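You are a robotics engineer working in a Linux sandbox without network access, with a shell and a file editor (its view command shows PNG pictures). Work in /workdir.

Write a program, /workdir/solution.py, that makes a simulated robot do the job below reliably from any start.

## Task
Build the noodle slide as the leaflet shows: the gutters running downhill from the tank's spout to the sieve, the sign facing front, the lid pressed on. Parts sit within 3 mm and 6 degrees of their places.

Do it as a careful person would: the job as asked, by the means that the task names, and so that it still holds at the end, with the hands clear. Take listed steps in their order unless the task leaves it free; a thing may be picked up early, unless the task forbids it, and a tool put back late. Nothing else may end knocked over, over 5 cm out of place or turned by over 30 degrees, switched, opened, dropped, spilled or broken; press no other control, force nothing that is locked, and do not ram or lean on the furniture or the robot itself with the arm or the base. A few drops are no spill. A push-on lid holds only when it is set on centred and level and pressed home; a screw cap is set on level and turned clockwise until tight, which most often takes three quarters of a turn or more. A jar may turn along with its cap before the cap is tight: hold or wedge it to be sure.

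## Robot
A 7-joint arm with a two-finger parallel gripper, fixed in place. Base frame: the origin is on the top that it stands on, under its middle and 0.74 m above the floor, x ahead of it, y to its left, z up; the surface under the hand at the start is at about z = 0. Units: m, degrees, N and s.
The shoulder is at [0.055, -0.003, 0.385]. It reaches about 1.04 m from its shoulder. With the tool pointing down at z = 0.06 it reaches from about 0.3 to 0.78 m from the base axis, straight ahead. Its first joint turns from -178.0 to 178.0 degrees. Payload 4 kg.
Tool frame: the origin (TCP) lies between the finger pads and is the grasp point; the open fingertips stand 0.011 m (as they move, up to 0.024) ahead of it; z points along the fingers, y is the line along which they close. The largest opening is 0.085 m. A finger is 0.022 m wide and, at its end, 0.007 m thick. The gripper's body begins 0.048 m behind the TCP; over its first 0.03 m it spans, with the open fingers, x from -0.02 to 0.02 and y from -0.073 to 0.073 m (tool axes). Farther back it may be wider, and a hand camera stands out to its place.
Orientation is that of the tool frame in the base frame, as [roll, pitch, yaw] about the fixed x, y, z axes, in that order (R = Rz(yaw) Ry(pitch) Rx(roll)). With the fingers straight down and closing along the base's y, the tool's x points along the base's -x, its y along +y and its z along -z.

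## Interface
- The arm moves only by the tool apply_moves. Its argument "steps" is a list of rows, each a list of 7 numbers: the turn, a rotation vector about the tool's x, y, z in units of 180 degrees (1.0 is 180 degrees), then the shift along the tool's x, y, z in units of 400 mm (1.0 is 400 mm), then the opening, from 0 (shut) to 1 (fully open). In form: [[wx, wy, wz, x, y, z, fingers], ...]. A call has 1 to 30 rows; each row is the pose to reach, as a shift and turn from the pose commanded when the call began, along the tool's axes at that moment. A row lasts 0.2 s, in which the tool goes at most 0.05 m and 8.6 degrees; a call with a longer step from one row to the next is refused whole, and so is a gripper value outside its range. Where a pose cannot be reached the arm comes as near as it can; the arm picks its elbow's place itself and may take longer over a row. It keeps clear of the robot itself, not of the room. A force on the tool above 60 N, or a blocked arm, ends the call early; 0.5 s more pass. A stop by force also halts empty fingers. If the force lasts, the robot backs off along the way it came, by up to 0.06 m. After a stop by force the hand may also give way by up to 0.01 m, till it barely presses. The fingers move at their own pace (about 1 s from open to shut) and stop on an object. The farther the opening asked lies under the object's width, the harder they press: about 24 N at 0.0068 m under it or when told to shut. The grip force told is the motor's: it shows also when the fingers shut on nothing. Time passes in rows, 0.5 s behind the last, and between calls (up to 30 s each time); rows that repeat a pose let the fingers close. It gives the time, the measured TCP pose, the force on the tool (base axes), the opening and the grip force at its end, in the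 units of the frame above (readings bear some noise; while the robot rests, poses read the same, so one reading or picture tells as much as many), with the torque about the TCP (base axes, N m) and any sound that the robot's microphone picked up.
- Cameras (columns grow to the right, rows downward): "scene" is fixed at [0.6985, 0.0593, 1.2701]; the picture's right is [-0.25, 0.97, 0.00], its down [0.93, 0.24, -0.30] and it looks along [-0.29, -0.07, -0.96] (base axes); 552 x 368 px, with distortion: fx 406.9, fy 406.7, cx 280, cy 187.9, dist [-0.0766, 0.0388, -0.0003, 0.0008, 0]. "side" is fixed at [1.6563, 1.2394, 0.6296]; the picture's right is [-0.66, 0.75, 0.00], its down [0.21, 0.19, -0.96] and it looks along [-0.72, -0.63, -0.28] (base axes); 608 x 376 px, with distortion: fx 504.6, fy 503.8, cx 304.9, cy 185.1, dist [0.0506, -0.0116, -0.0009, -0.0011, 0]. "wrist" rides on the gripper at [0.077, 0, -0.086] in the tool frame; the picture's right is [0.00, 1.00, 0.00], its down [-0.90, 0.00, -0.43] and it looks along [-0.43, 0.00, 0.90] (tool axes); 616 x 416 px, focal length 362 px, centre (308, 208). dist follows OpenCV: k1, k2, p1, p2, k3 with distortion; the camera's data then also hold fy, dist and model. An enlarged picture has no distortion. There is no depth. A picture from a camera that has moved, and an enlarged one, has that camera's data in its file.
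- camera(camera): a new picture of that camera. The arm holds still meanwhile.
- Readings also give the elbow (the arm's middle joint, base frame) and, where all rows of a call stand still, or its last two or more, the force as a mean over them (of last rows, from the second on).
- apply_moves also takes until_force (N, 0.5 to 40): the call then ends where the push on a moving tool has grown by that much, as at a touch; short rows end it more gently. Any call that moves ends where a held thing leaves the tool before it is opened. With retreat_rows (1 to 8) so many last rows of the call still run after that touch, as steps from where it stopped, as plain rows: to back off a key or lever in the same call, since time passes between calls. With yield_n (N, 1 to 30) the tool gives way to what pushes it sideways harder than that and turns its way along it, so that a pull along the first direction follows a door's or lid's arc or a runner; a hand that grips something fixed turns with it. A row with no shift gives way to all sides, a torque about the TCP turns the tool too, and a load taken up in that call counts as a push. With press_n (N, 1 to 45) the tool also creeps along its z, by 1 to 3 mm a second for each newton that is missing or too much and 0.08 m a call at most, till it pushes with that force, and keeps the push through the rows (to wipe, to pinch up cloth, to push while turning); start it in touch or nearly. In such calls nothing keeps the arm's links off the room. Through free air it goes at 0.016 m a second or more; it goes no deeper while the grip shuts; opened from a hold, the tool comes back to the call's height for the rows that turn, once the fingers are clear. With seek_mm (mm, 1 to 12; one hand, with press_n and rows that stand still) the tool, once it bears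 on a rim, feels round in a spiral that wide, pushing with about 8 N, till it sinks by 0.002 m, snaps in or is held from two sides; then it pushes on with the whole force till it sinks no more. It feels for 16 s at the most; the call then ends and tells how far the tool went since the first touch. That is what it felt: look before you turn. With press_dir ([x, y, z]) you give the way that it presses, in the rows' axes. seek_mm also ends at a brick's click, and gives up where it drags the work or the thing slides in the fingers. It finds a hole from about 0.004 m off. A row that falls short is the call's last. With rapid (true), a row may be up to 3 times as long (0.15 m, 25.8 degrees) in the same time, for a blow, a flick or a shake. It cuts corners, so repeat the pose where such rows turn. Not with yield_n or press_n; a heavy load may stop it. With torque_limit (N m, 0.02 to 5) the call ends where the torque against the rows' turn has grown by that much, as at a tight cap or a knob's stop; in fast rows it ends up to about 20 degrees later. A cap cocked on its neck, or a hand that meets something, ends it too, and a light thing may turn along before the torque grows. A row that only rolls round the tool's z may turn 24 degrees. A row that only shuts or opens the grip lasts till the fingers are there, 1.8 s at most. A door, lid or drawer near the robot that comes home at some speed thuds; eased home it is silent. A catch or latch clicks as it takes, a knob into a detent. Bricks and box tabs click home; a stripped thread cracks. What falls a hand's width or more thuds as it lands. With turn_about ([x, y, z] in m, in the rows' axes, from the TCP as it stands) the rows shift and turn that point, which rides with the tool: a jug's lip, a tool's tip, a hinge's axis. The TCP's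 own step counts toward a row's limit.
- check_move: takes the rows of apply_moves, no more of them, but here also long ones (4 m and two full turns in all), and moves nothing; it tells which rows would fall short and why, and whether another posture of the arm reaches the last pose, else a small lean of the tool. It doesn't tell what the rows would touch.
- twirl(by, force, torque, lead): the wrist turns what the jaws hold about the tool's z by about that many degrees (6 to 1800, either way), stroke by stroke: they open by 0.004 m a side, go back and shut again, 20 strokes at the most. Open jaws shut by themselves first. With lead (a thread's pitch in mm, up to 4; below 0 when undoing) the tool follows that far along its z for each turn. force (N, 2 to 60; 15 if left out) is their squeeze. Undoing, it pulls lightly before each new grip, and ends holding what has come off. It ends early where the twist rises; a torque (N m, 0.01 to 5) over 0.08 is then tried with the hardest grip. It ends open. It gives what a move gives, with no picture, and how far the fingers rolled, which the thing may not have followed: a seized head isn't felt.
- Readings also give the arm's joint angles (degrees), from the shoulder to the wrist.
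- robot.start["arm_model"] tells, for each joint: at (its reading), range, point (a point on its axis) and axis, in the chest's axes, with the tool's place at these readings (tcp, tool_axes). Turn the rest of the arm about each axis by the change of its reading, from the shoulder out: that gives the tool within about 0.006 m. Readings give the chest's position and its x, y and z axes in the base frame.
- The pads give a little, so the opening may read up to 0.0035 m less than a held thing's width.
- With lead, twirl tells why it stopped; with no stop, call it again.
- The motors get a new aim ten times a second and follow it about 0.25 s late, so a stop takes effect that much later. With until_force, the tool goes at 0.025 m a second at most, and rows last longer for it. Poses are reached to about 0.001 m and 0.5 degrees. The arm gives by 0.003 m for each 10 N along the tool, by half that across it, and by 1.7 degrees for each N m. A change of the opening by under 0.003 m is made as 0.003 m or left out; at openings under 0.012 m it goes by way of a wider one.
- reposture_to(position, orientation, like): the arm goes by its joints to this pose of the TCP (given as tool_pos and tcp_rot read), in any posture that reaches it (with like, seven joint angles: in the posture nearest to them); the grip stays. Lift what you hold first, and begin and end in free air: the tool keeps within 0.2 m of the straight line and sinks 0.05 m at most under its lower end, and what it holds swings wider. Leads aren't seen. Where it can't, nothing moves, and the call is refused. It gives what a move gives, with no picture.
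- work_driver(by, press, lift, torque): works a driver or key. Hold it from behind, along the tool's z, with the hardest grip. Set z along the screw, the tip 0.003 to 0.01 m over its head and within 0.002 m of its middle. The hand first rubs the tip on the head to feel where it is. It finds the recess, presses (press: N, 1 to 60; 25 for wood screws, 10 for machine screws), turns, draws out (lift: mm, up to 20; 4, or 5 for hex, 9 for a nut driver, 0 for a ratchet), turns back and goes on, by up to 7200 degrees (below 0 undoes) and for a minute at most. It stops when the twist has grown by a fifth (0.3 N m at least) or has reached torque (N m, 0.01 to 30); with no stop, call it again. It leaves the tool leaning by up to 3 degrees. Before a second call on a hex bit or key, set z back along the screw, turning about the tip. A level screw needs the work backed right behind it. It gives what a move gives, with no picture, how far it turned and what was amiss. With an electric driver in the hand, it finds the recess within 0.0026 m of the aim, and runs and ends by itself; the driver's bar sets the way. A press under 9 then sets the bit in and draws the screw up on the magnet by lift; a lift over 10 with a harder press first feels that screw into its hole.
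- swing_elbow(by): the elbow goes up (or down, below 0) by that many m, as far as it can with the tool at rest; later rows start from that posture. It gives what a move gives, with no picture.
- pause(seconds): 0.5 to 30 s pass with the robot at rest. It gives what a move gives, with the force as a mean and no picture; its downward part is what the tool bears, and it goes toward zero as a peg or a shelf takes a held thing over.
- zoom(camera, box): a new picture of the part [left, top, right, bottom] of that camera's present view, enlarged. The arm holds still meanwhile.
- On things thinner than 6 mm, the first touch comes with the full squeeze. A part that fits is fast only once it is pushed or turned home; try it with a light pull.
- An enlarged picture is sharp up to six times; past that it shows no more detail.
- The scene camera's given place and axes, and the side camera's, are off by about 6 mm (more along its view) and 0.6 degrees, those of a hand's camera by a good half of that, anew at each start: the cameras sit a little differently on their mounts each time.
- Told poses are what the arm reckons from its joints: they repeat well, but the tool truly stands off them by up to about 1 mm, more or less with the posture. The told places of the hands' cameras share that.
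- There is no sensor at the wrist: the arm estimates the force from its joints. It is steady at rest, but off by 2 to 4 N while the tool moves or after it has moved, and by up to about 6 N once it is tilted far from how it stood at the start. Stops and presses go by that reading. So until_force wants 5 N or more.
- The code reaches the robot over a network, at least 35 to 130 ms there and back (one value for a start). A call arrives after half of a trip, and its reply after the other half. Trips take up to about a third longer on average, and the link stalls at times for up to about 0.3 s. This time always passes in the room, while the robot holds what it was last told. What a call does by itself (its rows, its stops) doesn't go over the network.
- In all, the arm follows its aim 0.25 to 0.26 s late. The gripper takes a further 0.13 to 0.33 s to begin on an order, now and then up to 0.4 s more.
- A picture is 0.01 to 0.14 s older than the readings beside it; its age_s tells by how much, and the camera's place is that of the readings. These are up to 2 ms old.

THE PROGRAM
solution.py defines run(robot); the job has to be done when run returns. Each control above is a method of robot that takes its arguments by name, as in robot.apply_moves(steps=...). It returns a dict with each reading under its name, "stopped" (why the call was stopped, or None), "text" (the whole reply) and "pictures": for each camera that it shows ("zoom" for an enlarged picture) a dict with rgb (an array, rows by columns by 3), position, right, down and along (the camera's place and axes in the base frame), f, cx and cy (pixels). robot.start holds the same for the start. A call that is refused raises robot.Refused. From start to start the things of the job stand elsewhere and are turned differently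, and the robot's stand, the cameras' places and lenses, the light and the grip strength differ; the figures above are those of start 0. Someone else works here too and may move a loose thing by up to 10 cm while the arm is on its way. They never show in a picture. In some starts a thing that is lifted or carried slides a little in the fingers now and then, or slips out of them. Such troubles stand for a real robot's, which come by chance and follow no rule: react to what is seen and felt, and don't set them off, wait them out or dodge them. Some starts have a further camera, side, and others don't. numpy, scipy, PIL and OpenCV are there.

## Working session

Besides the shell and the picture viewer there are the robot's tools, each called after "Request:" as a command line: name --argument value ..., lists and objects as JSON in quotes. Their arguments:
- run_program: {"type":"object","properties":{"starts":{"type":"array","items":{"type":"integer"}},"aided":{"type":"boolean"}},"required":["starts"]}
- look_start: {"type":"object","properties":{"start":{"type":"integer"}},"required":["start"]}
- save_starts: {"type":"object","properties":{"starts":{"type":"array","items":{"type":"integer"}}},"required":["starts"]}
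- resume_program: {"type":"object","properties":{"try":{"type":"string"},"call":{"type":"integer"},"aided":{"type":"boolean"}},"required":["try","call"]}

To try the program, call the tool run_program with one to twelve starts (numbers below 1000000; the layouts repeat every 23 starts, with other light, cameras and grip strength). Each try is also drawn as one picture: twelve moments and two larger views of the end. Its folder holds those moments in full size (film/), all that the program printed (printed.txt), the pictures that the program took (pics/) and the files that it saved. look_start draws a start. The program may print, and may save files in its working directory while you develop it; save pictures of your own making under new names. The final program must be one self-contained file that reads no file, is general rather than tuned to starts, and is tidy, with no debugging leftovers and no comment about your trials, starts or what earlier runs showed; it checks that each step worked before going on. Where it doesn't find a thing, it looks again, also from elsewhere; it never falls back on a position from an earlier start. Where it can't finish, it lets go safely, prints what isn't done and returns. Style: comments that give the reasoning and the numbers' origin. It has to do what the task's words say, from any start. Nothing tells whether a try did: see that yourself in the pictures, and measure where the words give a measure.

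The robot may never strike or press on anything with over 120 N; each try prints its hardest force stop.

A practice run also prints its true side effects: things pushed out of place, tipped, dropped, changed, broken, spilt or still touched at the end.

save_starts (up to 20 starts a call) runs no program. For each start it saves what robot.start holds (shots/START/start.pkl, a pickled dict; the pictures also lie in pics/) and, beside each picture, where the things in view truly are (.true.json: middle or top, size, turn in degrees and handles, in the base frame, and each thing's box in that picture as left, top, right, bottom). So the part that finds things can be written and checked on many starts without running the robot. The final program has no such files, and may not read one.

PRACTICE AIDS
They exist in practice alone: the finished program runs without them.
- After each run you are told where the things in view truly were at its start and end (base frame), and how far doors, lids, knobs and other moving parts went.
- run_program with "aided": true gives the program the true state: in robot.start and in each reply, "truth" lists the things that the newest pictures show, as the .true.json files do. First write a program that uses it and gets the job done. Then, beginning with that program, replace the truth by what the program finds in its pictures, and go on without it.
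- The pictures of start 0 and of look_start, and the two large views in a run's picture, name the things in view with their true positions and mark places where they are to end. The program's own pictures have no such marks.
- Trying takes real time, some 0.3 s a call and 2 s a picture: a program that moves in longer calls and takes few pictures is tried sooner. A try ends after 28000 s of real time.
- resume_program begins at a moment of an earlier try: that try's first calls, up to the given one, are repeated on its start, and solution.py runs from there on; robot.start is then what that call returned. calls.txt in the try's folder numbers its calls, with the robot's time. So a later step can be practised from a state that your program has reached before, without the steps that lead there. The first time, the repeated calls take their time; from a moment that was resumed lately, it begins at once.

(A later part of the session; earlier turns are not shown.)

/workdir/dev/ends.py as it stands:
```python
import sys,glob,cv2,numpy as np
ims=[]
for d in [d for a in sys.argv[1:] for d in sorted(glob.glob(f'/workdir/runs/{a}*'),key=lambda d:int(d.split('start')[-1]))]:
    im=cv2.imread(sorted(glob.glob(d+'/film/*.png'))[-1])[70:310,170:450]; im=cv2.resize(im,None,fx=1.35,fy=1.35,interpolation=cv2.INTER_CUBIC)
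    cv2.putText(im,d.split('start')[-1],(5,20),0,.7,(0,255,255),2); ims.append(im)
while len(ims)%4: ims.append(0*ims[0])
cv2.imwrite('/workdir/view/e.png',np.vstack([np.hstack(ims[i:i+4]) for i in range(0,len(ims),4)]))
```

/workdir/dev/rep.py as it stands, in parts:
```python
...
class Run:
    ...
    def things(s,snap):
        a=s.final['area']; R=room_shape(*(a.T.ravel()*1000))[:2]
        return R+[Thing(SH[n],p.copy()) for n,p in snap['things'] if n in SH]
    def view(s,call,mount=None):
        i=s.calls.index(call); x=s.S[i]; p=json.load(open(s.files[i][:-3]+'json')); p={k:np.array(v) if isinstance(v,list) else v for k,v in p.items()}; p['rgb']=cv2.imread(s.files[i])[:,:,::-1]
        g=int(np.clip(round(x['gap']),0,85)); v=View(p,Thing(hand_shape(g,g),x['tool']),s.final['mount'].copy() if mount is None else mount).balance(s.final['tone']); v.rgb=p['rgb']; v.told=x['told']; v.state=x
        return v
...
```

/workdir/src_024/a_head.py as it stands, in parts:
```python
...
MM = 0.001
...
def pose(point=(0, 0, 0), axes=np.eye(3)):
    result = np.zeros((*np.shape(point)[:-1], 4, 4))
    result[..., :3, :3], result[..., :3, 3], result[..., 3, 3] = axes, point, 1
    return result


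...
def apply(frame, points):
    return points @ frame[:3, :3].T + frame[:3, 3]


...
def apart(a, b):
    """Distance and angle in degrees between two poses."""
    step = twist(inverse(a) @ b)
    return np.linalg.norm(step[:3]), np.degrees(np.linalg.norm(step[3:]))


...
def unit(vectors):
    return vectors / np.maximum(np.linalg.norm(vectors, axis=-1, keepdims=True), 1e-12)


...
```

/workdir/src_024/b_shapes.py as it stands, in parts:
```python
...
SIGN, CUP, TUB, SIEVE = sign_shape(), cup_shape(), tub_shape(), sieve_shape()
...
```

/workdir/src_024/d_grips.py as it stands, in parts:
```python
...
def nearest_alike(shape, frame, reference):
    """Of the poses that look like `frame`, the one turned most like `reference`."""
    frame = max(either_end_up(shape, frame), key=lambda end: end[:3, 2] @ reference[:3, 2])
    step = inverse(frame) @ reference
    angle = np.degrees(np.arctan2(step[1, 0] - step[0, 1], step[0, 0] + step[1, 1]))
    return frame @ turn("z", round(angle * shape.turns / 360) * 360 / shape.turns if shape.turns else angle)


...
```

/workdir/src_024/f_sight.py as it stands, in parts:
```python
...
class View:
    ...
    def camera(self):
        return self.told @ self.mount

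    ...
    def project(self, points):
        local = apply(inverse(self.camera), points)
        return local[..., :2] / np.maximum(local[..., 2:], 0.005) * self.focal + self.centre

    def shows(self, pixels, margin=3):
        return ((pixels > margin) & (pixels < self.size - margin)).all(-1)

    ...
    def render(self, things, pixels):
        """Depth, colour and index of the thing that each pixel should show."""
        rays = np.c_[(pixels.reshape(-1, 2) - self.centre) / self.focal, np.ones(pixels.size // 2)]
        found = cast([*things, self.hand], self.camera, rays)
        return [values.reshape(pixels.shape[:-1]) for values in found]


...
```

Request:
run_program --starts '[20,21,22,69,76,41]'

```text
start 20: the program ran to its end; ended at 1261 s after 610 calls; force stops 0; side effects: none; picture: runs/025_start20/film.png
truly, at the start (base frame, m): slide board middle [0.306, -0.06, 0.016], turned -94.0 degrees; one ring bamboo pole middle [-0.072, 0.342, 0.038], turned -26.0 degrees; two ring bamboo pole middle [0.124, 0.54, 0.058], turned 99.0 degrees; three ring bamboo pole middle [0.1, 0.33, 0.085], turned 90.0 degrees; four ring bamboo pole middle [0.04, 0.39, 0.105], turned 90.0 degrees; five ring bamboo pole middle [0.04, 0.27, 0.125], turned 90.0 degrees; six ring bamboo pole middle [0.04, 0.33, 0.145], turned 90.0 degrees; bamboo gutter middle [0.434, -0.401, 0.024], turned 86.0 degrees; bamboo gutter middle [0.338, -0.41, 0.024], turned 91.0 degrees; bamboo gutter middle [0.224, -0.396, 0.024], turned 95.0 degrees; bamboo gutter middle [0.125, -0.411, 0.024], turned 92.0 degrees; bamboo gutter middle [0.046, -0.417, 0.024], turned -100.0 degrees; wooden tub middle [0.208, 0.263, 0.018], turned 88.0 degrees; noodle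 sieve middle [0.198, 0.4, 0.018], turned 83.0 degrees; dipping cup middle [0.257, 0.529, 0.024], turned -29.0 degrees; dipping cup middle [0.385, 0.326, 0.024], turned 92.0 degrees
truly, at the end (base frame, m): slide board middle [0.306, -0.06, 0.016], turned -94.0 degrees; one ring bamboo pole middle [0.233, -0.015, 0.049], turned 176.0 degrees; two ring bamboo pole middle [0.223, -0.16, 0.069], turned -4.0 degrees; three ring bamboo pole middle [0.311, -0.226, 0.089], turned -5.0 degrees; four ring bamboo pole middle [0.378, -0.136, 0.109], turned -4.0 degrees; five ring bamboo pole middle [0.388, 0.009, 0.129], turned -4.0 degrees; six ring bamboo pole middle [0.396, 0.121, 0.149], turned -4.0 degrees; bamboo gutter middle [0.388, 0.009, 0.255], turned -94.0 degrees; bamboo gutter middle [0.313, -0.227, 0.175], turned 176.0 degrees; bamboo gutter middle [0.233, -0.016, 0.095], turned 86.0 degrees; bamboo gutter middle [0.223, -0.161, 0.135], turned 86.0 degrees; bamboo gutter middle [0.378, -0.135, 0.215], turned -94.0 degrees; wooden tub middle [0.253, 0.092, 0.044], turned 68.0 degrees; noodle sieve middle [0.252, 0.092, 0.058], turned 79.0 degrees; dipping cup middle [0.307, -0.055, 0.05], turned -113.0 degrees; dipping cup middle [0.301, -0.144, 0.05], turned 19.0 degrees
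T 212 travel it has slipped out of the fingers
calls 610 cpu 187

start 21: the program ran to its end; ended at 1074 s after 528 calls; force stops 0; side effects: none; picture: runs/025_start21/film.png
truly, at the start (base frame, m): slide board middle [0.364, -0.069, 0.016], turned 87.0 degrees; one ring bamboo pole middle [0.056, 0.444, 0.038], turned 170.0 degrees; two ring bamboo pole middle [0.024, 0.387, 0.058], turned -156.0 degrees; three ring bamboo pole middle [0.2, 0.33, 0.085], turned 90.0 degrees; four ring bamboo pole middle [0.14, 0.39, 0.105], turned 90.0 degrees; five ring bamboo pole middle [0.14, 0.27, 0.125], turned 90.0 degrees; six ring bamboo pole middle [0.14, 0.33, 0.145], turned 90.0 degrees; bamboo gutter middle [0.501, -0.416, 0.024], turned 88.0 degrees; bamboo gutter middle [0.421, -0.411, 0.024], turned -97.0 degrees; bamboo gutter middle [0.311, -0.425, 0.024], turned 90.0 degrees; bamboo gutter middle [0.238, -0.404, 0.024], turned 97.0 degrees; bamboo gutter middle [0.146, -0.397, 0.024], turned 90.0 degrees; wooden tub middle [0.324, 0.269, 0.018], turned 107.0 degrees; noodle sieve middle [0.344, 0.44, 0.018], turned 173.0 degrees; dipping cup middle [0.513, 0.268, 0.024], turned 85.0 degrees; dipping cup middle [0.383, 0.558, 0.024], turned 111.0 degrees
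truly, at the end (base frame, m): slide board middle [0.364, -0.069, 0.016], turned 87.0 degrees; one ring bamboo pole middle [0.437, -0.113, 0.049], turned -93.0 degrees; two ring bamboo pole middle [0.444, 0.032, 0.069], turned 87.0 degrees; three ring bamboo pole middle [0.354, 0.097, 0.089], turned 87.0 degrees; four ring bamboo pole middle [0.29, 0.005, 0.109], turned -2.0 degrees; five ring bamboo pole middle [0.282, -0.141, 0.129], turned -3.0 degrees; six ring bamboo pole middle [0.277, -0.252, 0.149], turned -2.0 degrees; bamboo gutter middle [0.353, 0.097, 0.175], turned -3.0 degrees; bamboo gutter middle [0.438, -0.112, 0.095], turned -93.0 degrees; bamboo gutter middle [0.283, -0.141, 0.255], turned 87.0 degrees; bamboo gutter middle [0.29, 0.004, 0.215], turned 87.0 degrees; bamboo gutter middle [0.444, 0.033, 0.135], turned -93.0 degrees; wooden tub middle [0.421, -0.22, 0.044], turned -30.0 degrees; noodle sieve middle [0.42, -0.22, 0.058], turned 95.0 degrees; dipping cup middle [0.361, -0.074, 0.05], turned 34.0 degrees; dipping cup middle [0.365, 0.016, 0.05], turned 21.0 degrees
calls 528 cpu 135

start 22: the program ran to its end; ended at 1331 s after 657 calls; force stops 0; side effects: none; picture: runs/025_start22/film.png
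truly, at the start (base frame, m): slide board middle [0.323, -0.04, 0.016], turned 90.0 degrees; one ring bamboo pole middle [0.434, 0.464, 0.038], turned -1.0 degrees; two ring bamboo pole middle [0.212, 0.55, 0.014], turned 1.0 degrees; three ring bamboo pole middle [0.2, 0.33, 0.085], turned 90.0 degrees; four ring bamboo pole middle [0.14, 0.39, 0.105], turned 90.0 degrees; five ring bamboo pole middle [0.14, 0.27, 0.125], turned 90.0 degrees; six ring bamboo pole middle [0.14, 0.33, 0.145], turned 90.0 degrees; bamboo gutter middle [0.477, -0.434, 0.024], turned 89.0 degrees; bamboo gutter middle [0.394, -0.364, 0.024], turned 95.0 degrees; bamboo gutter middle [0.322, -0.407, 0.024], turned 90.0 degrees; bamboo gutter middle [0.248, -0.389, 0.024], turned 80.0 degrees; bamboo gutter middle [0.148, -0.364, 0.024], turned 98.0 degrees; wooden tub middle [0.36, 0.274, 0.018], turned -26.0 degrees; noodle sieve middle [0.313, 0.448, 0.018], turned 82.0 degrees; dipping cup middle [0.497, 0.065, 0.024], turned 118.0 degrees; dipping cup middle [0.491, 0.307, 0.024], turned 76.0 degrees
truly, at the end (base frame, m): slide board middle [0.323, -0.04, 0.016], turned 90.0 degrees; one ring bamboo pole middle [0.398, -0.081, 0.049], turned -90.0 degrees; two ring bamboo pole middle [0.398, 0.065, 0.069], turned -180.0 degrees; three ring bamboo pole middle [0.306, 0.124, 0.089], turned 90.0 degrees; four ring bamboo pole middle [0.245, 0.03, 0.109], turned 0.0 degrees; five ring bamboo pole middle [0.245, -0.115, 0.129], turned 0.0 degrees; six ring bamboo pole middle [0.245, -0.227, 0.149], turned 0.0 degrees; bamboo gutter middle [0.305, 0.125, 0.175], turned 0.0 degrees; bamboo gutter middle [0.245, 0.029, 0.215], turned 90.0 degrees; bamboo gutter middle [0.399,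 0.066, 0.135], turned -90.0 degrees; bamboo gutter middle [0.398, -0.08, 0.095], turned -90.0 degrees; bamboo gutter middle [0.245, -0.116, 0.255], turned 90.0 degrees; wooden tub middle [0.386, -0.189, 0.044], turned -88.0 degrees; noodle sieve middle [0.386, -0.188, 0.058], turned 11.0 degrees; dipping cup middle [0.319, 0.044, 0.05], turned 110.0 degrees; dipping cup middle [0.32, -0.045, 0.05], turned 26.0 degrees
T 115 grasp it isn't where it was
calls 657 cpu 220

start 69: the program ran to its end; ended at 1065 s after 532 calls; force stops 0; side effects: none; picture: runs/025_start69/film.png
truly, at the start (base frame, m): slide board middle [0.314, -0.067, 0.016], turned 85.0 degrees; one ring bamboo pole middle [0.202, 0.496, 0.038], turned 119.0 degrees; two ring bamboo pole middle [-0.024, 0.459, 0.058], turned 28.0 degrees; three ring bamboo pole middle [0.2, 0.33, 0.085], turned 90.0 degrees; four ring bamboo pole middle [0.14, 0.39, 0.105], turned 90.0 degrees; five ring bamboo pole middle [0.14, 0.27, 0.125], turned 90.0 degrees; six ring bamboo pole middle [0.14, 0.33, 0.145], turned 90.0 degrees; bamboo gutter middle [0.546, -0.498, 0.024], turned -102.0 degrees; bamboo gutter middle [0.425, -0.448, 0.024], turned 86.0 degrees; bamboo gutter middle [0.345, -0.426, 0.024], turned 90.0 degrees; bamboo gutter middle [0.261, -0.408, 0.024], turned 76.0 degrees; bamboo gutter middle [0.158, -0.41, 0.024], turned 91.0 degrees; wooden tub middle [0.318, 0.254, 0.018], turned 75.0 degrees; noodle sieve middle [0.309, 0.44, 0.018], turned -7.0 degrees; dipping cup middle [0.509, 0.145, 0.024], turned 45.0 degrees; dipping cup middle [0.519, 0.273, 0.024], turned 122.0 degrees
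truly, at the end (base frame, m): slide board middle [0.314, -0.067, 0.016], turned 85.0 degrees; one ring bamboo pole middle [0.386, -0.113, 0.049], turned -4.0 degrees; two ring bamboo pole middle [0.397, 0.031, 0.069], turned -95.0 degrees; three ring bamboo pole middle [0.309, 0.099, 0.089], turned 85.0 degrees; four ring bamboo pole middle [0.242, 0.008, 0.109], turned -4.0 degrees; five ring bamboo pole middle [0.23, -0.136, 0.129], turned -4.0 degrees; six ring bamboo pole middle [0.222, -0.247, 0.149], turned -4.0 degrees; bamboo gutter middle [0.309, 0.099, 0.175], turned -4.0 degrees; bamboo gutter middle [0.231, -0.136, 0.255], turned 85.0 degrees; bamboo gutter middle [0.397, 0.032, 0.135], turned -95.0 degrees; bamboo gutter middle [0.242, 0.008, 0.215], turned 86.0 degrees; bamboo gutter middle [0.386, -0.112, 0.095], turned -95.0 degrees; wooden tub middle [0.366, -0.219, 0.044], turned -8.0 degrees; noodle sieve middle [0.366, -0.219, 0.058], turned -88.0 degrees; dipping cup middle [0.317, 0.018, 0.05], turned 45.0 degrees; dipping cup middle [0.311, -0.072, 0.05], turned 68.0 degrees
calls 532 cpu 133

start 76: the program ran to its end; ended at 994 s after 499 calls; force stops 0; side effects: none; picture: runs/025_start76/film.png
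truly, at the start (base frame, m): slide board middle [0.324, -0.044, 0.016], turned -79.0 degrees; one ring bamboo pole middle [0.077, 0.375, 0.038], turned 7.0 degrees; two ring bamboo pole middle [0.227, 0.566, 0.058], turned 141.0 degrees; three ring bamboo pole middle [0.2, 0.33, 0.085], turned 90.0 degrees; four ring bamboo pole middle [0.14, 0.39, 0.105], turned 90.0 degrees; five ring bamboo pole middle [0.14, 0.27, 0.125], turned 90.0 degrees; six ring bamboo pole middle [0.14, 0.33, 0.145], turned 90.0 degrees; bamboo gutter middle [0.534, -0.4, 0.024], turned -99.0 degrees; bamboo gutter middle [0.416, -0.488, 0.024], turned -69.0 degrees; bamboo gutter middle [0.312, -0.403, 0.024], turned 95.0 degrees; bamboo gutter middle [0.24, -0.405, 0.024], turned 93.0 degrees; bamboo gutter middle [0.154, -0.406, 0.024], turned 88.0 degrees; wooden tub middle [0.326, 0.29, 0.018], turned 63.0 degrees; noodle sieve middle [0.315, 0.453, 0.018], turned -2.0 degrees; dipping cup middle [0.52, 0.314, 0.024], turned -174.0 degrees; dipping cup middle [0.537, 0.107, 0.024], turned -178.0 degrees
truly, at the end (base frame, m): slide board middle [0.324, -0.044, 0.016], turned -79.0 degrees; one ring bamboo pole middle [0.243, -0.018, 0.049], turned -169.0 degrees; two ring bamboo pole middle [0.269, -0.161, 0.069], turned 10.0 degrees; three ring bamboo pole middle [0.372, -0.203, 0.089], turned 11.0 degrees; four ring bamboo pole middle [0.413, -0.098, 0.109], turned 10.0 degrees; five ring bamboo pole middle [0.386, 0.044, 0.129], turned 11.0 degrees; six ring bamboo pole middle [0.366, 0.154, 0.149], turned 10.0 degrees; bamboo gutter middle [0.27, -0.162, 0.135], turned 101.0 degrees; bamboo gutter middle [0.413, -0.097, 0.215], turned -80.0 degrees; bamboo gutter middle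 [0.386, 0.045, 0.255], turned -79.0 degrees; bamboo gutter middle [0.373, -0.203, 0.175], turned -170.0 degrees; bamboo gutter middle [0.243, -0.019, 0.095], turned 101.0 degrees; wooden tub middle [0.234, 0.089, 0.044], turned 26.0 degrees; noodle sieve middle [0.234, 0.089, 0.058], turned -40.0 degrees; dipping cup middle [0.325, -0.038, 0.05], turned 148.0 degrees; dipping cup middle [0.342, -0.127, 0.05], turned 146.0 degrees
calls 499 cpu 150

start 41: the program ran to its end; ended at 1133 s after 554 calls; force stops 0; side effects: none; picture: runs/025_start41/film.png
truly, at the start (base frame, m): slide board middle [0.302, -0.058, 0.016], turned -85.0 degrees; one ring bamboo pole middle [0.262, 0.565, 0.038], turned -95.0 degrees; two ring bamboo pole middle [0.178, 0.587, 0.058], turned -9.0 degrees; three ring bamboo pole middle [0.1, 0.33, 0.085], turned 90.0 degrees; four ring bamboo pole middle [0.04, 0.39, 0.105], turned 90.0 degrees; five ring bamboo pole middle [0.04, 0.27, 0.125], turned 90.0 degrees; six ring bamboo pole middle [0.04, 0.33, 0.145], turned 90.0 degrees; bamboo gutter middle [0.401, -0.437, 0.024], turned 107.0 degrees; bamboo gutter middle [0.309, -0.412, 0.024], turned 91.0 degrees; bamboo gutter middle [0.238, -0.447, 0.024], turned 86.0 degrees; bamboo gutter middle [0.151, -0.418, 0.024], turned 78.0 degrees; bamboo gutter middle [0.043, -0.37, 0.024], turned 107.0 degrees; wooden tub middle [0.207, 0.258, 0.018], turned 110.0 degrees; noodle sieve middle [0.204, 0.425, 0.018], turned 84.0 degrees; dipping cup middle [0.344, 0.266, 0.024], turned -175.0 degrees; dipping cup middle [0.431, 0.252, 0.024], turned 51.0 degrees
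truly, at the end (base frame, m): slide board middle [0.302, -0.058, 0.016], turned -85.0 degrees; one ring bamboo pole middle [0.223, -0.025, 0.049], turned -85.0 degrees; two ring bamboo pole middle [0.236, -0.169, 0.069], turned -175.0 degrees; three ring bamboo pole middle [0.334, -0.221, 0.089], turned 5.0 degrees; four ring bamboo pole middle [0.385, -0.121, 0.109], turned 4.0 degrees; five ring bamboo pole middle [0.372, 0.023, 0.129], turned 5.0 degrees; six ring bamboo pole middle [0.362, 0.135, 0.149], turned 5.0 degrees; bamboo gutter middle [0.335, -0.221, 0.175], turned -175.0 degrees; bamboo gutter middle [0.372, 0.024, 0.255], turned -85.0 degrees; bamboo gutter middle [0.385, -0.121, 0.215], turned -85.0 degrees; bamboo gutter middle [0.223, -0.026, 0.095], turned 95.0 degrees; bamboo gutter middle [0.236, -0.17, 0.135], turned 95.0 degrees; wooden tub middle [0.225, 0.083, 0.044], turned 98.0 degrees; noodle sieve middle [0.225, 0.083, 0.058], turned 60.0 degrees; dipping cup middle [0.303, -0.053, 0.05], turned 134.0 degrees; dipping cup middle [0.311, -0.142, 0.05], turned -2.0 degrees
calls 554 cpu 190
```

```bash
cd /workdir && python dev/ends.py 025; cat src/b_shapes.py src/e_colours.py | cut -c1-135
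```

```text
# --------------------------------------------------------------------- shapes
# Sizes are in mm, measured by fitting these models to close-up pictures.

TABLE, WOOD, CREAM, GREEN, NODE, BROWN, WHITE, BLUE, WEAVE, HOLE, PAPER, PRINT, UNKNOWN = range(13)


class Shape:
    """A coloured mesh for the camera, and boxes and tubes for clearance checks."""

    def __init__(self, name, turns=1):
        self.name = name
        self.turns = turns  # symmetry about z: it looks the same this often in a turn (0: round)
        self.vertices, self.faces, self.colours, self.solids = [], [], [], []

    def sweep(self, rings, colours, frame=np.eye(4)):
        """Joins rings of points by four-sided faces."""
        rings = np.array(rings, float) * MM
        count, size = rings.shape[:2]
        first = sum(map(len, self.vertices))
        ring, at = np.meshgrid(np.arange(count - 1) * size, np.arange(size), indexing="ij")
        after = (at + 1) % size
        corners = np.stack([ring + at, ring + after, ring + size + after, ring + size + at], -1)
        colours = np.array(colours)
        self.vertices.append(apply(frame, rings.reshape(-1, 3)))
        self.faces.append(first + corners.reshape(-1, 4))
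        self.colours.append(np.broadcast_to(
            colours[:, None] if colours.ndim == 1 else colours, ring.shape).ravel())
        return self

    def lathe(self, profile, colours, frame=np.eye(4), sides=32):
        """A round body from (radius, height) pairs."""
        angles = np.arange(sides) * 2 * np.pi / sides
        # Corners stand out by as much as the flats fall short of the circle.
        circle = np.c_[np.cos(angles), np.sin(angles)] * 2 / (1 + np.cos(np.pi / sides))
        return self.sweep([np.c_[r * circle, np.full(sides, z)] for r, z in profile], colours, frame)

    def prism(self, profile, colours, frame=np.eye(4)):
        """A four-sided body from (half length, half width, height) triples."""
        return self.sweep([[(a, b, z), (-a, b, z), (-a, -b, z), (a, -b, z)] for a, b, z in profile],
                          colours, frame)

    def block(self, a, b, low, high, colours, frame=np.eye(4)):
        self.prism([(0, 0, low), (a, b, low), (a, b, high), (0, 0, high)], colours, frame)
        return self.solid_box(a, b, low, high, frame)

    def patch(self, a, b, colour, frame):
        """A flat mark on a face, such as the mouth of a hole."""
        return self.prism([(a, b, 0.02), (0, 0, 0.02)], colour, frame)

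    def solid_box(self, a, b, low, high, frame=np.eye(4)):
        centre = frame @ shift(z=(low + high) / 2 * MM)
        self.solids.append((centre, np.array([a, b, (high - low) / 2]) * MM, False))
        return self

    def solid_tube(self, inner, outer, low, high, frame=np.eye(4)):
        centre = frame @ shift(z=(low + high) / 2 * MM)
        middle, half = ((outer + inner) / 2, (outer - inner) / 2) if inner else (0, outer)
        self.solids.append((centre, np.array([middle, half, (high - low) / 2]) * MM, True))
        return self

    def finish(self):
        """Lists the edges with the two faces that meet in each."""
        self.vertices, self.faces, self.colours = map(
            np.concatenate, (self.vertices, self.faces, self.colours))
        quads = self.vertices[self.faces]
        self.normals = unit(np.cross(quads[:, 2] - quads[:, 0], quads[:, 3] - quads[:, 1]))
        sides = {}
        for face, corners in enumerate(self.faces):
            for ends in zip(corners, np.roll(corners, -1)):
                sides.setdefault(tuple(sorted(ends)), []).append(face)
        edges = np.array([(*ends, faces[0], faces[-1]) for ends, faces in sides.items()])
        length = np.linalg.norm(self.vertices[edges[:, 0]] - self.vertices[edges[:, 1]], axis=1)
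        self.edges = edges[length > 0.1 * MM]
        left, right = self.edges[:, 2], self.edges[:, 3]
        # An edge shows where the surface bends by over 25 degrees, changes colour or ends.
        self.marked = (((self.normals[left] * self.normals[right]).sum(1) < 0.9)
                       | (self.colours[left] != self.colours[right]) | (left == right))
        low, high = self.vertices.min(0), self.vertices.max(0)
        self.centre, self.height = (low + high) / 2, high[2]
        self.radius = np.linalg.norm(self.vertices - self.centre, axis=1).max()
        return self

    def balls(self):
        """Rows of (x, y, z, radius) that fill the solids, for checks of a moving body."""
        def spread(reach, radius):
            return np.linspace(-reach, reach, 1 + int(np.ceil(2 * reach / max(1.3 * radius, 6 * MM))))

        result = []
        for frame, (a, b, c), round_ in self.solids:
            radius = min(b, c) if round_ else min(a, b, c, 10 * MM)
            if round_:
                ring = a + b - radius
                angles = spread(np.pi * ring, radius) / max(ring, 1e-9)
                points = [(ring * np.cos(angle), ring * np.sin(angle), z)
                          for angle in angles for z in spread(c - radius, radius / 2)]
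            else:
                points = list(itertools.product(*(spread(half - radius, radius) for half in (a, b, c))))
            result.append(np.c_[apply(frame, np.array(points)), np.full(len(points), radius)])
        return np.concatenate(result)


def at_mm(x=0.0, y=0.0, z=0.0):
    return shift(x * MM, y * MM, z * MM)


# The board's x runs along it, away from the tank; its inscribed front faces -y.
BOARD_TOP = 26
POLE_HOLES = {1: (-40, -75.5), 2: (105, -75.5), 3: (165, 17.5),
              4: (70, 77.5), 5: (-75, 77.5), 6: (-187, 77.5)}
SIGN_HOLE = (-85, 7.5)
CUP_RINGS = ((-5, 2.5), (85, 2.5))
TUB_RING = (-148, -63.7)
RACK_TOP = 22
RACK_HOLES = [(x, y) for x in (-90, -30, 30) for y in (-30, 30)]
RACK_SIGN_HOLE = (95, 30)
TENON = 15  # every peg is this long, and ends in a 3 mm taper
GUTTER_RIM = at_mm(z=40.3) @ turn("y", 5)  # the channel falls by 5 degrees towards +x


def board_shape():
    shape = Shape("board").block(220, 127.5, 0, BOARD_TOP, WOOD)
    for hole in POLE_HOLES.values():
        shape.patch(7.2, 7.2, HOLE, at_mm(*hole, BOARD_TOP))
    shape.patch(5.2, 5.2, HOLE, at_mm(*SIGN_HOLE, BOARD_TOP))
    for centre, inner, outer in [(c, 25.5, 29.9) for c in CUP_RINGS] + [(TUB_RING, 56.1, 61)]:
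        frame = at_mm(*centre, BOARD_TOP)
        shape.lathe([(outer, 0), (outer, 5.5), (inner, 5.5), (inner, 0)], BROWN, frame)
        shape.solid_tube(inner, outer, 0, 6, frame)
    return shape.finish()


def rack_shape():
    shape = Shape("rack").block(115, 55, 0, RACK_TOP, WOOD)
    for hole in RACK_HOLES:
        shape.patch(7.7, 7.7, HOLE, at_mm(*hole, RACK_TOP))
    shape.patch(5.7, 5.7, HOLE, at_mm(*RACK_SIGN_HOLE, RACK_TOP))
    return shape.solid_box(137, 11, 0, 6).finish()  # with the tabs that screw it down


def pole_shape(rings):
    top = 35 + 40 * rings
    shape = Shape(f"{rings}-ring pole", turns=4)
    shape.prism([(0, 0, 0), (5.2, 5.2, 0), (7, 7, 3), (7, 7, TENON)], CREAM)
    shape.prism([(7, 7, top - TENON), (7, 7, top - 3), (5.2, 5.2, top), (0, 0, top)], CREAM)
    profile = [(0, TENON), (13.7, TENON), (14.45, TENON + 0.8)]
    for ring in range(rings):
        profile += [(14.45, 36.2 + 40 * ring), (14.7, 37.5 + 40 * ring), (14.45, 38.8 + 40 * ring)]
    profile += [(14.45, top - TENON - 0.8), (13.7, top - TENON), (0, top - TENON)]
    shape.lathe(profile, [GREEN] * 2 + [GREEN, NODE, NODE] * rings + [GREEN] * 3, sides=24)
    return shape.solid_tube(0, 14.7, TENON, top - TENON).solid_box(7, 7, 0, top).finish()


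def gutter_shape():
    angles = np.linspace(np.pi, 0, 13)
    rings = [[(x, r * np.cos(a), -r * np.sin(a)) for x, r in ((-85, 18), (85, 18), (85, 22), (-85, 22))]
             for a in angles]
    rings = [[np.mean(rings[0], 0)] * 4] + rings + [[np.mean(rings[-1], 0)] * 4]
    colours = [[CREAM] * 4] + [[CREAM, CREAM, GREEN, CREAM]] * 12 + [[CREAM] * 4]
    shape = Shape("gutter").sweep(rings, colours, GUTTER_RIM)
    # The high end is closed by a dark green wall.
    wall = [[(x, r * np.cos(a), 0.05 - r * np.sin(a) - (0 if r else 8)) for a in angles]
            for x, r in ((-84, 0), (-84, 19), (-78, 19), (-78, 0))]
    shape.sweep(wall, GREEN, GUTTER_RIM).block(17, 17, 0, 20, WOOD)
    for angle in range(-72, 73, 36):
        shape.solid_box(85, 6.3, -21.8, -17.6, GUTTER_RIM @ turn("x", angle))
    return shape.solid_box(3, 15, -14, 0, GUTTER_RIM @ at_mm(-81)).finish()


def tank_shape():
    spout = at_mm(29, 0, 31.5) @ turn("y", 101.5)
    shape = Shape("tank").block(17, 17, 0, 20, WOOD)
    shape.lathe([(0, 20), (28, 20), (28, 80), (23.9, 80), (23.9, 25), (0, 25)], GREEN)
    shape.lathe([(0, -4), (5, -4), (5, 27.7), (0, 27.7)], CREAM, spout, sides=16)
    return shape.solid_tube(0, 28, 20, 80).solid_tube(0, 5, 0, 28, spout).finish()


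def lid_shape():
    profile = [(0, 0), (21.2, 0), (24, 4), (24, 7), (28.9, 7), (28.9, 12), (8.9, 12),
               (8.9, 26.6), (7.4, 28.1), (0, 28.1)]
    shape = Shape("lid", turns=0).lathe(profile, [WOOD] * 6 + [BROWN] * 3)
    return shape.solid_tube(0, 24, 0, 7).solid_tube(0, 29, 7, 12).solid_tube(0, 9, 12, 28).finish()


def sign_shape():
    """Its two faces are lettered alike and look along y, as the board's front does."""
    shape = Shape("sign", turns=2).prism([(0, 0, 0), (3.2, 3.2, 0), (5, 5, 3), (5, 5, TENON)], BROWN)
    shape.block(11.8, 11.6, TENON, 22.8, BROWN).block(5.7, 5.5, 22.8, 65.3, BROWN)
    shape.prism([(0, 0, 65.3), (19.9, 5.85, 65.3), (19.9, 5.85, 173.8), (19.9, 5.2, 174.8), (0, 0, 174.8)], BLUE)
    shape.solid_box(19.9, 5.85, 65.3, 174.8)
    for side in (0, 180):
        face = turn("z", side) @ at_mm(y=-5.85) @ turn("x", 90)
        shape.patch(19.8, 3, WHITE, face @ at_mm(y=68.4)).patch(9, 42, PRINT, face @ at_mm(y=127))
    return shape.solid_box(5, 5, 0, TENON).finish()


def cup_shape():
    wall = [(24.45, z) for z in (0, 12.1, 13.8, 24, 35.9, 40, 41.7, 48)]
    profile = [(0, 0), *wall, (20.85, 48), (20.85, 5.2), (0, 5.2)]
    shape = Shape("cup", turns=0).lathe(profile, [WHITE] + [WHITE, BLUE] * 3 + [WHITE] * 4)
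    return shape.solid_tube(20.8, 24.5, 0, 48).solid_tube(0, 24, 0, 5).finish()


def tub_shape():
    profile = [(0, 0), (55, 0), (55, 10.6), (55, 13.2), (55, 26.6), (55, 29.2), (55, 36), (49.8, 36),
               (49.8, 5), (0, 5)]
    shape = Shape("tub", turns=0).lathe(profile, [WOOD, WOOD, BROWN, WOOD, BROWN] + [WOOD] * 4)
    return shape.solid_tube(49.8, 55, 0, 36).solid_tube(0, 55, 0, 5).finish()


def sieve_shape():
    profile = [(0, 0), (36.2, 0), (46, 22), (55.8, 22), (55.8, 36), (51.7, 36), (51.7, 26), (43.8, 26),
               (33.9, 4), (0, 4)]
    shape = Shape("sieve", turns=0).lathe(profile, WEAVE)
    shape.solid_tube(51.7, 55.8, 22, 36).solid_tube(43, 55, 22, 26)
    return shape.solid_tube(34, 44, 4, 22).solid_tube(0, 37, 0, 4).finish()


def leaflet_shape():
    """A sheet that leans back on a strut, with its foot along y."""
    sheet = at_mm(z=4) @ turn("y", -28)
    shape = Shape("leaflet").block(1, 209, 0, 305, PAPER, sheet)
    return shape.solid_box(60, 209, 0, 100, at_mm(x=-120)).finish()


def stand_shape():
    """The plate, pedestal, first link and post of the robot's own stand."""
    shape = Shape("stand").block(103, 173, 75, 101, UNKNOWN, at_mm(22.5, 42.5))
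    for x, y, radius, high in ((60, 0, 80, 75), (60, 0, 50, 440), (-44, 169, 28, 1000)):
        shape.lathe([(radius, 0), (radius, high), (0, high)], UNKNOWN, at_mm(x, y), sides=16)
        shape.solid_tube(0, radius, 0, high, at_mm(x, y))
    return shape.finish()


def finger_swing(gap):
    """The angle from the tool's z (radians) of the 57 mm links on which the fingers swing."""
    return np.arcsin((gap / 2 - 5.3) / 57.15)


def fingertip(gap):
    """How far the tips stand ahead of the TCP."""
    return 24.3 - 57.15 * (1 - np.cos(finger_swing(gap)))


@functools.cache
def hand_shape(gap, shut):
    """The hand in the tool frame; its pads reach as far as they will when shut to `shut`."""
    shape, tip, half = Shape("hand"), fingertip(gap), gap / 2
    # The outer links fold like elbows, so the hand stays over 120 mm wide when it is shut.
    crank = 0.58 - finger_swing(gap)
    joints = np.array([(30.6, -83.5), (30.6 + 32 * np.cos(crank), -83.5 + 32 * np.sin(crank)),
                       (half + 25, tip - 51)])
    for side in (np.eye(4), turn("z", 180)):
        shape.block(11, 3.75, tip - 37, fingertip(shut), UNKNOWN, side @ at_mm(y=half + 3.75))
        shape.block(8, 3, tip - 37, tip - 6, UNKNOWN, side @ at_mm(y=half + 8))
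        shape.block(14, 9, tip - 54, tip - 34, UNKNOWN, side @ at_mm(y=half + 9))
        shape.block(20, 9, -60, tip - 48, UNKNOWN, side @ at_mm(y=half + 20))
        for start, along in zip(joints, np.diff(joints, axis=0)):
            frame = side @ at_mm(0, *start) @ turn("x", -np.degrees(np.arctan2(*along)))
            shape.block(14, 7, -7, np.hypot(*along) + 7, UNKNOWN, frame)
    shape.block(20, max(half + 20, 38), -90, min(tip - 52, -48), UNKNOWN)
    shape.solid_tube(0, 41, -190, -70).solid_tube(0, 48, -330, -130)  # the wrist
    shape.solid_box(25, 23, -125, -77, at_mm(x=78))  # the camera
    shape.solid_box(48, 49, -166, -124, at_mm(x=48)).solid_box(12, 21, -123, -79, at_mm(x=-47))
    return shape.finish()


LEAFLET, STAND = leaflet_shape(), stand_shape()
BOARD, RACK, GUTTER, TANK, LID = board_shape(), rack_shape(), gutter_shape(), tank_shape(), lid_shape()
SIGN, CUP, TUB, SIEVE = sign_shape(), cup_shape(), tub_shape(), sieve_shape()
POLES = {rings: pole_shape(rings) for rings in range(1, 7)}




# -------------------------------------------------------------------- colours

# Each colour is a mixture of Gaussians, fitted to labelled pictures. A row holds the share in
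# per cent, then the means and the spreads of warmth, greenness and brightness (see `tones`),
# in hundredths and relative to the table top.
COLOURS = {
    TABLE: [(58, 0, 0, 0, 4, 1, 18), (35, 0, 0, -25, 5, 1, 25), (6, 7, 2, -67, 5, 2, 32),
            (1, 26, 4, -85, 12, 3, 74)],
    WOOD: [(48, 70, 9, 34, 5, 1, 13), (28, 77, 10, 21, 4, 1, 17), (12, 68, 8, -39, 10, 2, 45),
           (7, 92, 12, -48, 14, 2, 35), (6, 58, 8, 43, 6, 3, 12)],
    CREAM: [(34, 66, 14, 16, 5, 2, 20), (23, 77, 17, -21, 6, 2, 41), (22, 57, 11, 35, 6, 2, 17),
            (12, 90, 22, -77, 8, 4, 40), (8, 49, 9, -40, 14, 3, 40)],
    GREEN: [(36, 88, 46, -10, 8, 4, 24), (33, 77, 37, -33, 12, 6, 42), (19, 57, 27, -27, 9, 5, 25),
            (8, 101, 52, -88, 12, 12, 41), (4, 41, 20, -55, 13, 5, 43)],
    NODE: [(54, 86, 37, -58, 7, 3, 33), (46, 76, 32, -64, 7, 3, 34)],
    BROWN: [(46, 66, -3, -67, 16, 3, 32), (29, 90, 3, -71, 11, 4, 26), (17, 115, 9, -112, 16, 5, 38),
            (9, 79, -1, -139, 18, 5, 27)],
    WHITE: [(60, 28, 2, -23, 6, 1, 41), (19, 23, 1, 44, 4, 1, 21), (9, 11, 0, -25, 8, 1, 33),
            (6, 48, 4, 15, 8, 2, 27), (6, 51, 4, -68, 14, 3, 55)],
    BLUE: [(38, -53, -10, -73, 17, 3, 32), (24, 10, -10, -44, 13, 3, 27), (20, 43, -1, -28, 14, 4, 40),
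           (18, -26, -5, -64, 12, 2, 28)],
    WEAVE: [(52, 97, 14, -17, 7, 2, 26), (25, 87, 9, -36, 8, 3, 37), (23, 115, 17, -69, 11, 4, 35)],
    HOLE: [(37, 99, 13, -82, 8, 2, 32), (35, 81, 9, -52, 9, 2, 33), (27, 126, 20, -122, 15, 5, 36)],
    PAPER: [(65, 36, 2, 30, 4, 1, 19), (35, 63, 8, -18, 28, 6, 29)],
    PRINT: [(59, 22, 0, 26, 11, 3, 27), (41, -35, -9, -52, 32, 4, 36)],
}
TONE_LOW, TONE_STEP, TONE_BINS = np.array([-1.6, -0.5, -2.6]), np.array([0.035, 0.02, 0.12]), (110, 70, 32)


def tones(rgb):
    """In logarithms, exposure and colour cast only add a constant to these three."""
    red, green, blue = np.moveaxis(np.log(rgb.astype(np.float32) + 4), -1, 0)
    return np.stack([red - blue, green - (red + blue) / 2, green], -1)


@functools.cache
def evidence_table():
    """For each bin of tones, the logarithm of each colour's probability."""
    centres = TONE_LOW + (np.indices(TONE_BINS).reshape(3, -1).T + 0.5) * TONE_STEP
    density = np.zeros((len(centres), UNKNOWN + 1), np.float32)
    for colour, rows in COLOURS.items():
        for share, *numbers in np.array(rows) / 100:
            mean, spread = numbers[:3], numbers[3:]
            density[:, colour] += share / np.prod(spread) * np.exp(-0.5 * (((centres - mean) / spread) ** 2).sum(1))
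    density[-1, [WOOD, CREAM, WHITE, PAPER, PRINT]] = 300, 200, 100, 100, 100  # the bin for glare
    density[:, UNKNOWN] = 1.0  # tones that fit nothing speak for no colour
    table = np.log(density / density.sum(1, keepdims=True) + 0.004)
    table[:, UNKNOWN] = -1.5
    return table
```

View /workdir/view/e.png

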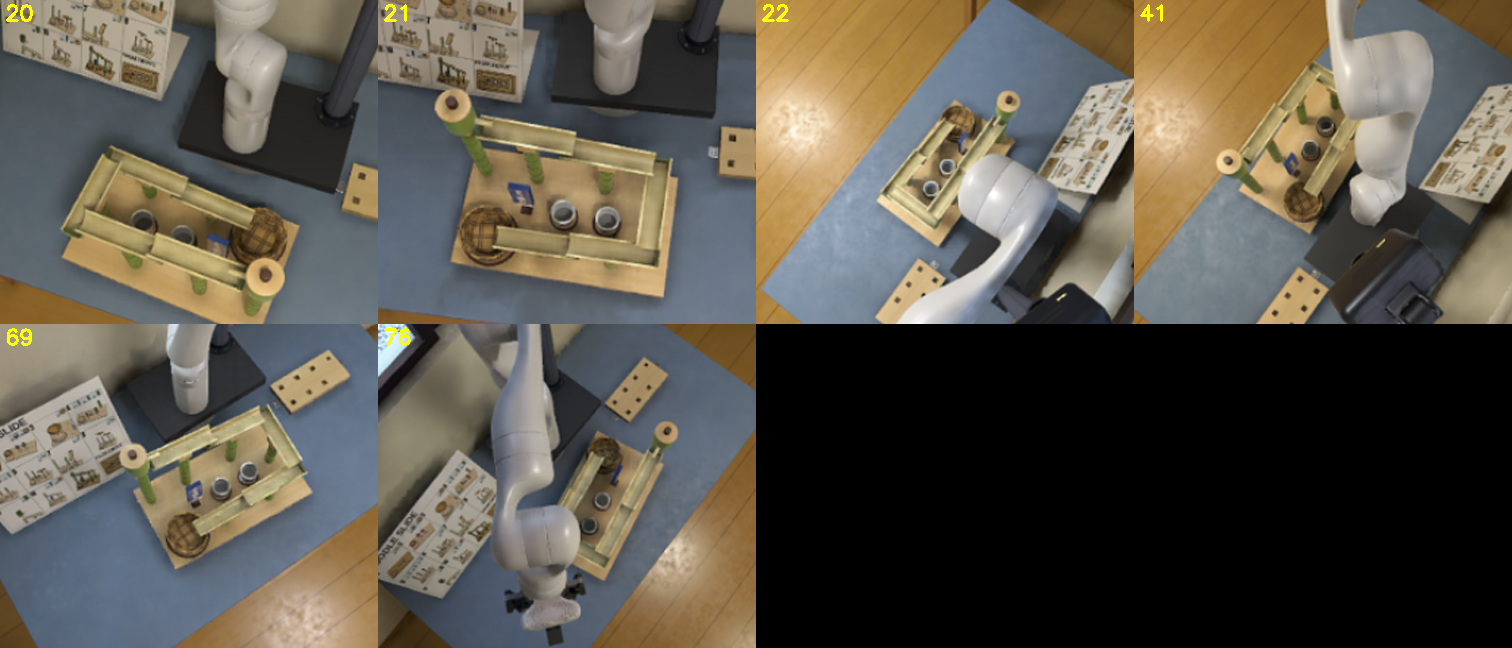

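```bash
cd /workdir && export OMP_NUM_THREADS=1; cat > dev/t_faces.py <<'E'
from rep import *
ims=[]
for run in sys.argv[1:]:
    r=Run(run); W=r.things(r.final); s=[t for t in W if t.shape is SIGN][0]; best={}
    # pictures taken after the sign was put in the board
    for c in r.calls[-22:]:
        v=r.view(c); P=[p for n,p in v.state['before']['things'] if n=='sign']
        if not P or apart(P[0],s.pose)[0]>.003 or v.state['load'] and v.state['load'][0]=='sign': continue
        for side in (1,-1):
            C=apply(s.pose,np.array([[side*x,-side*5.85,z] for x,z in ((-24,180),(24,180),(24,60),(-24,60))])*MM); px=v.project(C)
            if not v.shows(px).all() or (v.camera[:3,3]-s.middle)@s.pose[:3,1]*side>0: continue
            g=np.array([[x,-side*5.85,z] for x in (-15,0,15) for z in range(70,175,10)])*MM; own=v.render(W,v.project(apply(s.pose,g)))[2]==W.index(s)
            a=cv2.contourArea(px.astype(np.float32))*own.mean()**2
            if a>best.get(side,(0,))[0]:
                best[side]=(a,cv2.warpPerspective(v.rgb[:,:,::-1].copy(),cv2.getPerspectiveTransform((px-.5).astype(np.float32),np.float32([[0,0],[96,0],[96,240],[0,240]])),(96,240),flags=cv2.INTER_CUBIC))
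    for side in (1,-1): ims.append(best.get(side,(0,np.zeros((240,96,3),np.uint8)))[1])
    ims.append(np.full((240,12,3),255,np.uint8))
cv2.imwrite('/workdir/view/a.png',np.hstack(ims))
E
python dev/t_faces.py 025_start20 025_start21 025_start22 025_start41 025_start69 025_start76 024_start13
```

```text
(no output)
```

View /workdir/view/a.png

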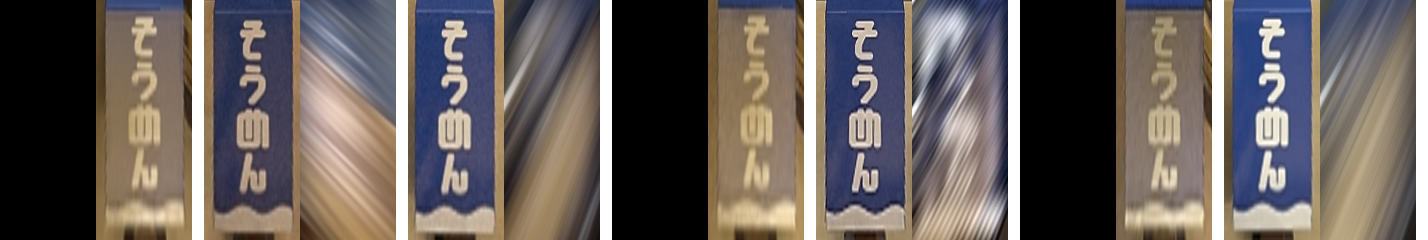

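```bash
cd /workdir && export OMP_NUM_THREADS=1; cat > dev/t_faces.py <<'E'
from rep import *
out=[]
for run in sys.argv[1:]:
    r=Run(run); groups=[]
    for i,c in enumerate(r.calls):
        x=r.S[i]; snap=r.S[9]['before'] if i<9 else x['before']; P=[p for n,p in snap['things'] if n=='sign']
        if not P or x['load'] and x['load'][0]=='sign' or abs(P[0][2,1])>.5: continue
        g=next((g for g in groups if apart(g[0],nearest_alike(SIGN,P[0],g[0]))[0]<.004),None)
        if g is None: groups.append(g:=(P[0],{}))
        p,best=g; eye=x['told'][:3,3]; m=apply(p,SIGN.centre); d=unit(eye-m); side=1 if d@p[:3,1]<0 else -1
        if abs(d@p[:3,1])<.2 or -d@x['told'][:3,2]<.7: continue
        v=r.view(c); W=r.things(snap); k=[t.shape for t in W].index(SIGN)
        px=v.project(apply(p,np.array([[side*a,-side*5.85,z] for a,z in ((-24,180),(24,180),(24,60),(-24,60))])*MM))
        if not v.shows(px).all(): continue
        own=v.render(W,v.project(apply(p,np.array([[a,-side*5.85,z] for a in (-15,0,15) for z in range(70,175,10)])*MM)))[2]==k
        a=cv2.contourArea(px.astype(np.float32))*own.mean()**2
        if a>best.get(side,(0,))[0]: best[side]=(a,cv2.warpPerspective(v.rgb[:,:,::-1].copy(),cv2.getPerspectiveTransform((px-.5).astype(np.float32),np.float32([[0,0],[96,0],[96,240],[0,240]])),(96,240),flags=cv2.INTER_CUBIC))
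    out+=[(min(b[1][0],b[-1][0]),run,b) for p,b in groups if len(b)==2]
out.sort(key=lambda o:-o[0]); print([(round(a),r) for a,r,b in out[:7]])
cv2.imwrite('/workdir/view/a.png',np.hstack([im for a,r,b in out[:7] for im in (b[1][1],b[-1][1],np.full((240,12,3),255,np.uint8))]))
E
python dev/t_faces.py $(ls runs | grep -E "^02[1-5]")
```

```text
[(21265, '025_start22'), (12285, '025_start20'), (6379, '022_start33'), (6086, '022_start30'), (173, '023_start50')]
```

View /workdir/view/a.png

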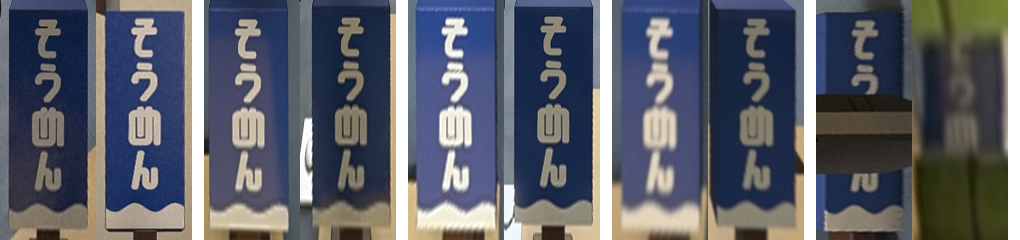

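```bash
cd /workdir && ls && cat build.sh && wc -l src/*.py && awk 'length>115 {print FILENAME": "FNR": "length}' src/*.py
```

```text
build.sh
dev
pics
runs
shots
solution.py
src
src_018
src_019
src_021
src_024
src_old
start0
view
#!/bin/bash
# build.sh [final] [extra.py]
cd /workdir; cat src/*.py > solution.py
if [ "$1" != final ]; then cat dev/hook.py $1 >> solution.py; fi
python3 -c "import ast;ast.parse(open('solution.py').read())" && wc -l solution.py
    84 src/a_head.py
   273 src/b_shapes.py
   240 src/c_space.py
   238 src/d_grips.py
    51 src/e_colours.py
   169 src/f_sight.py
   220 src/g_search.py
   120 src/h_arm.py
   256 src/i_bench.py
   494 src/j_job.py
  2145 total
src/c_space.py: 41: 117
src/d_grips.py: 81: 118
src/e_colours.py: 46: 116
src/i_bench.py: 94: 120
src/i_bench.py: 146: 116
src/i_bench.py: 183: 117
src/i_bench.py: 248: 117
src/j_job.py: 105: 117
src/j_job.py: 228: 119
```

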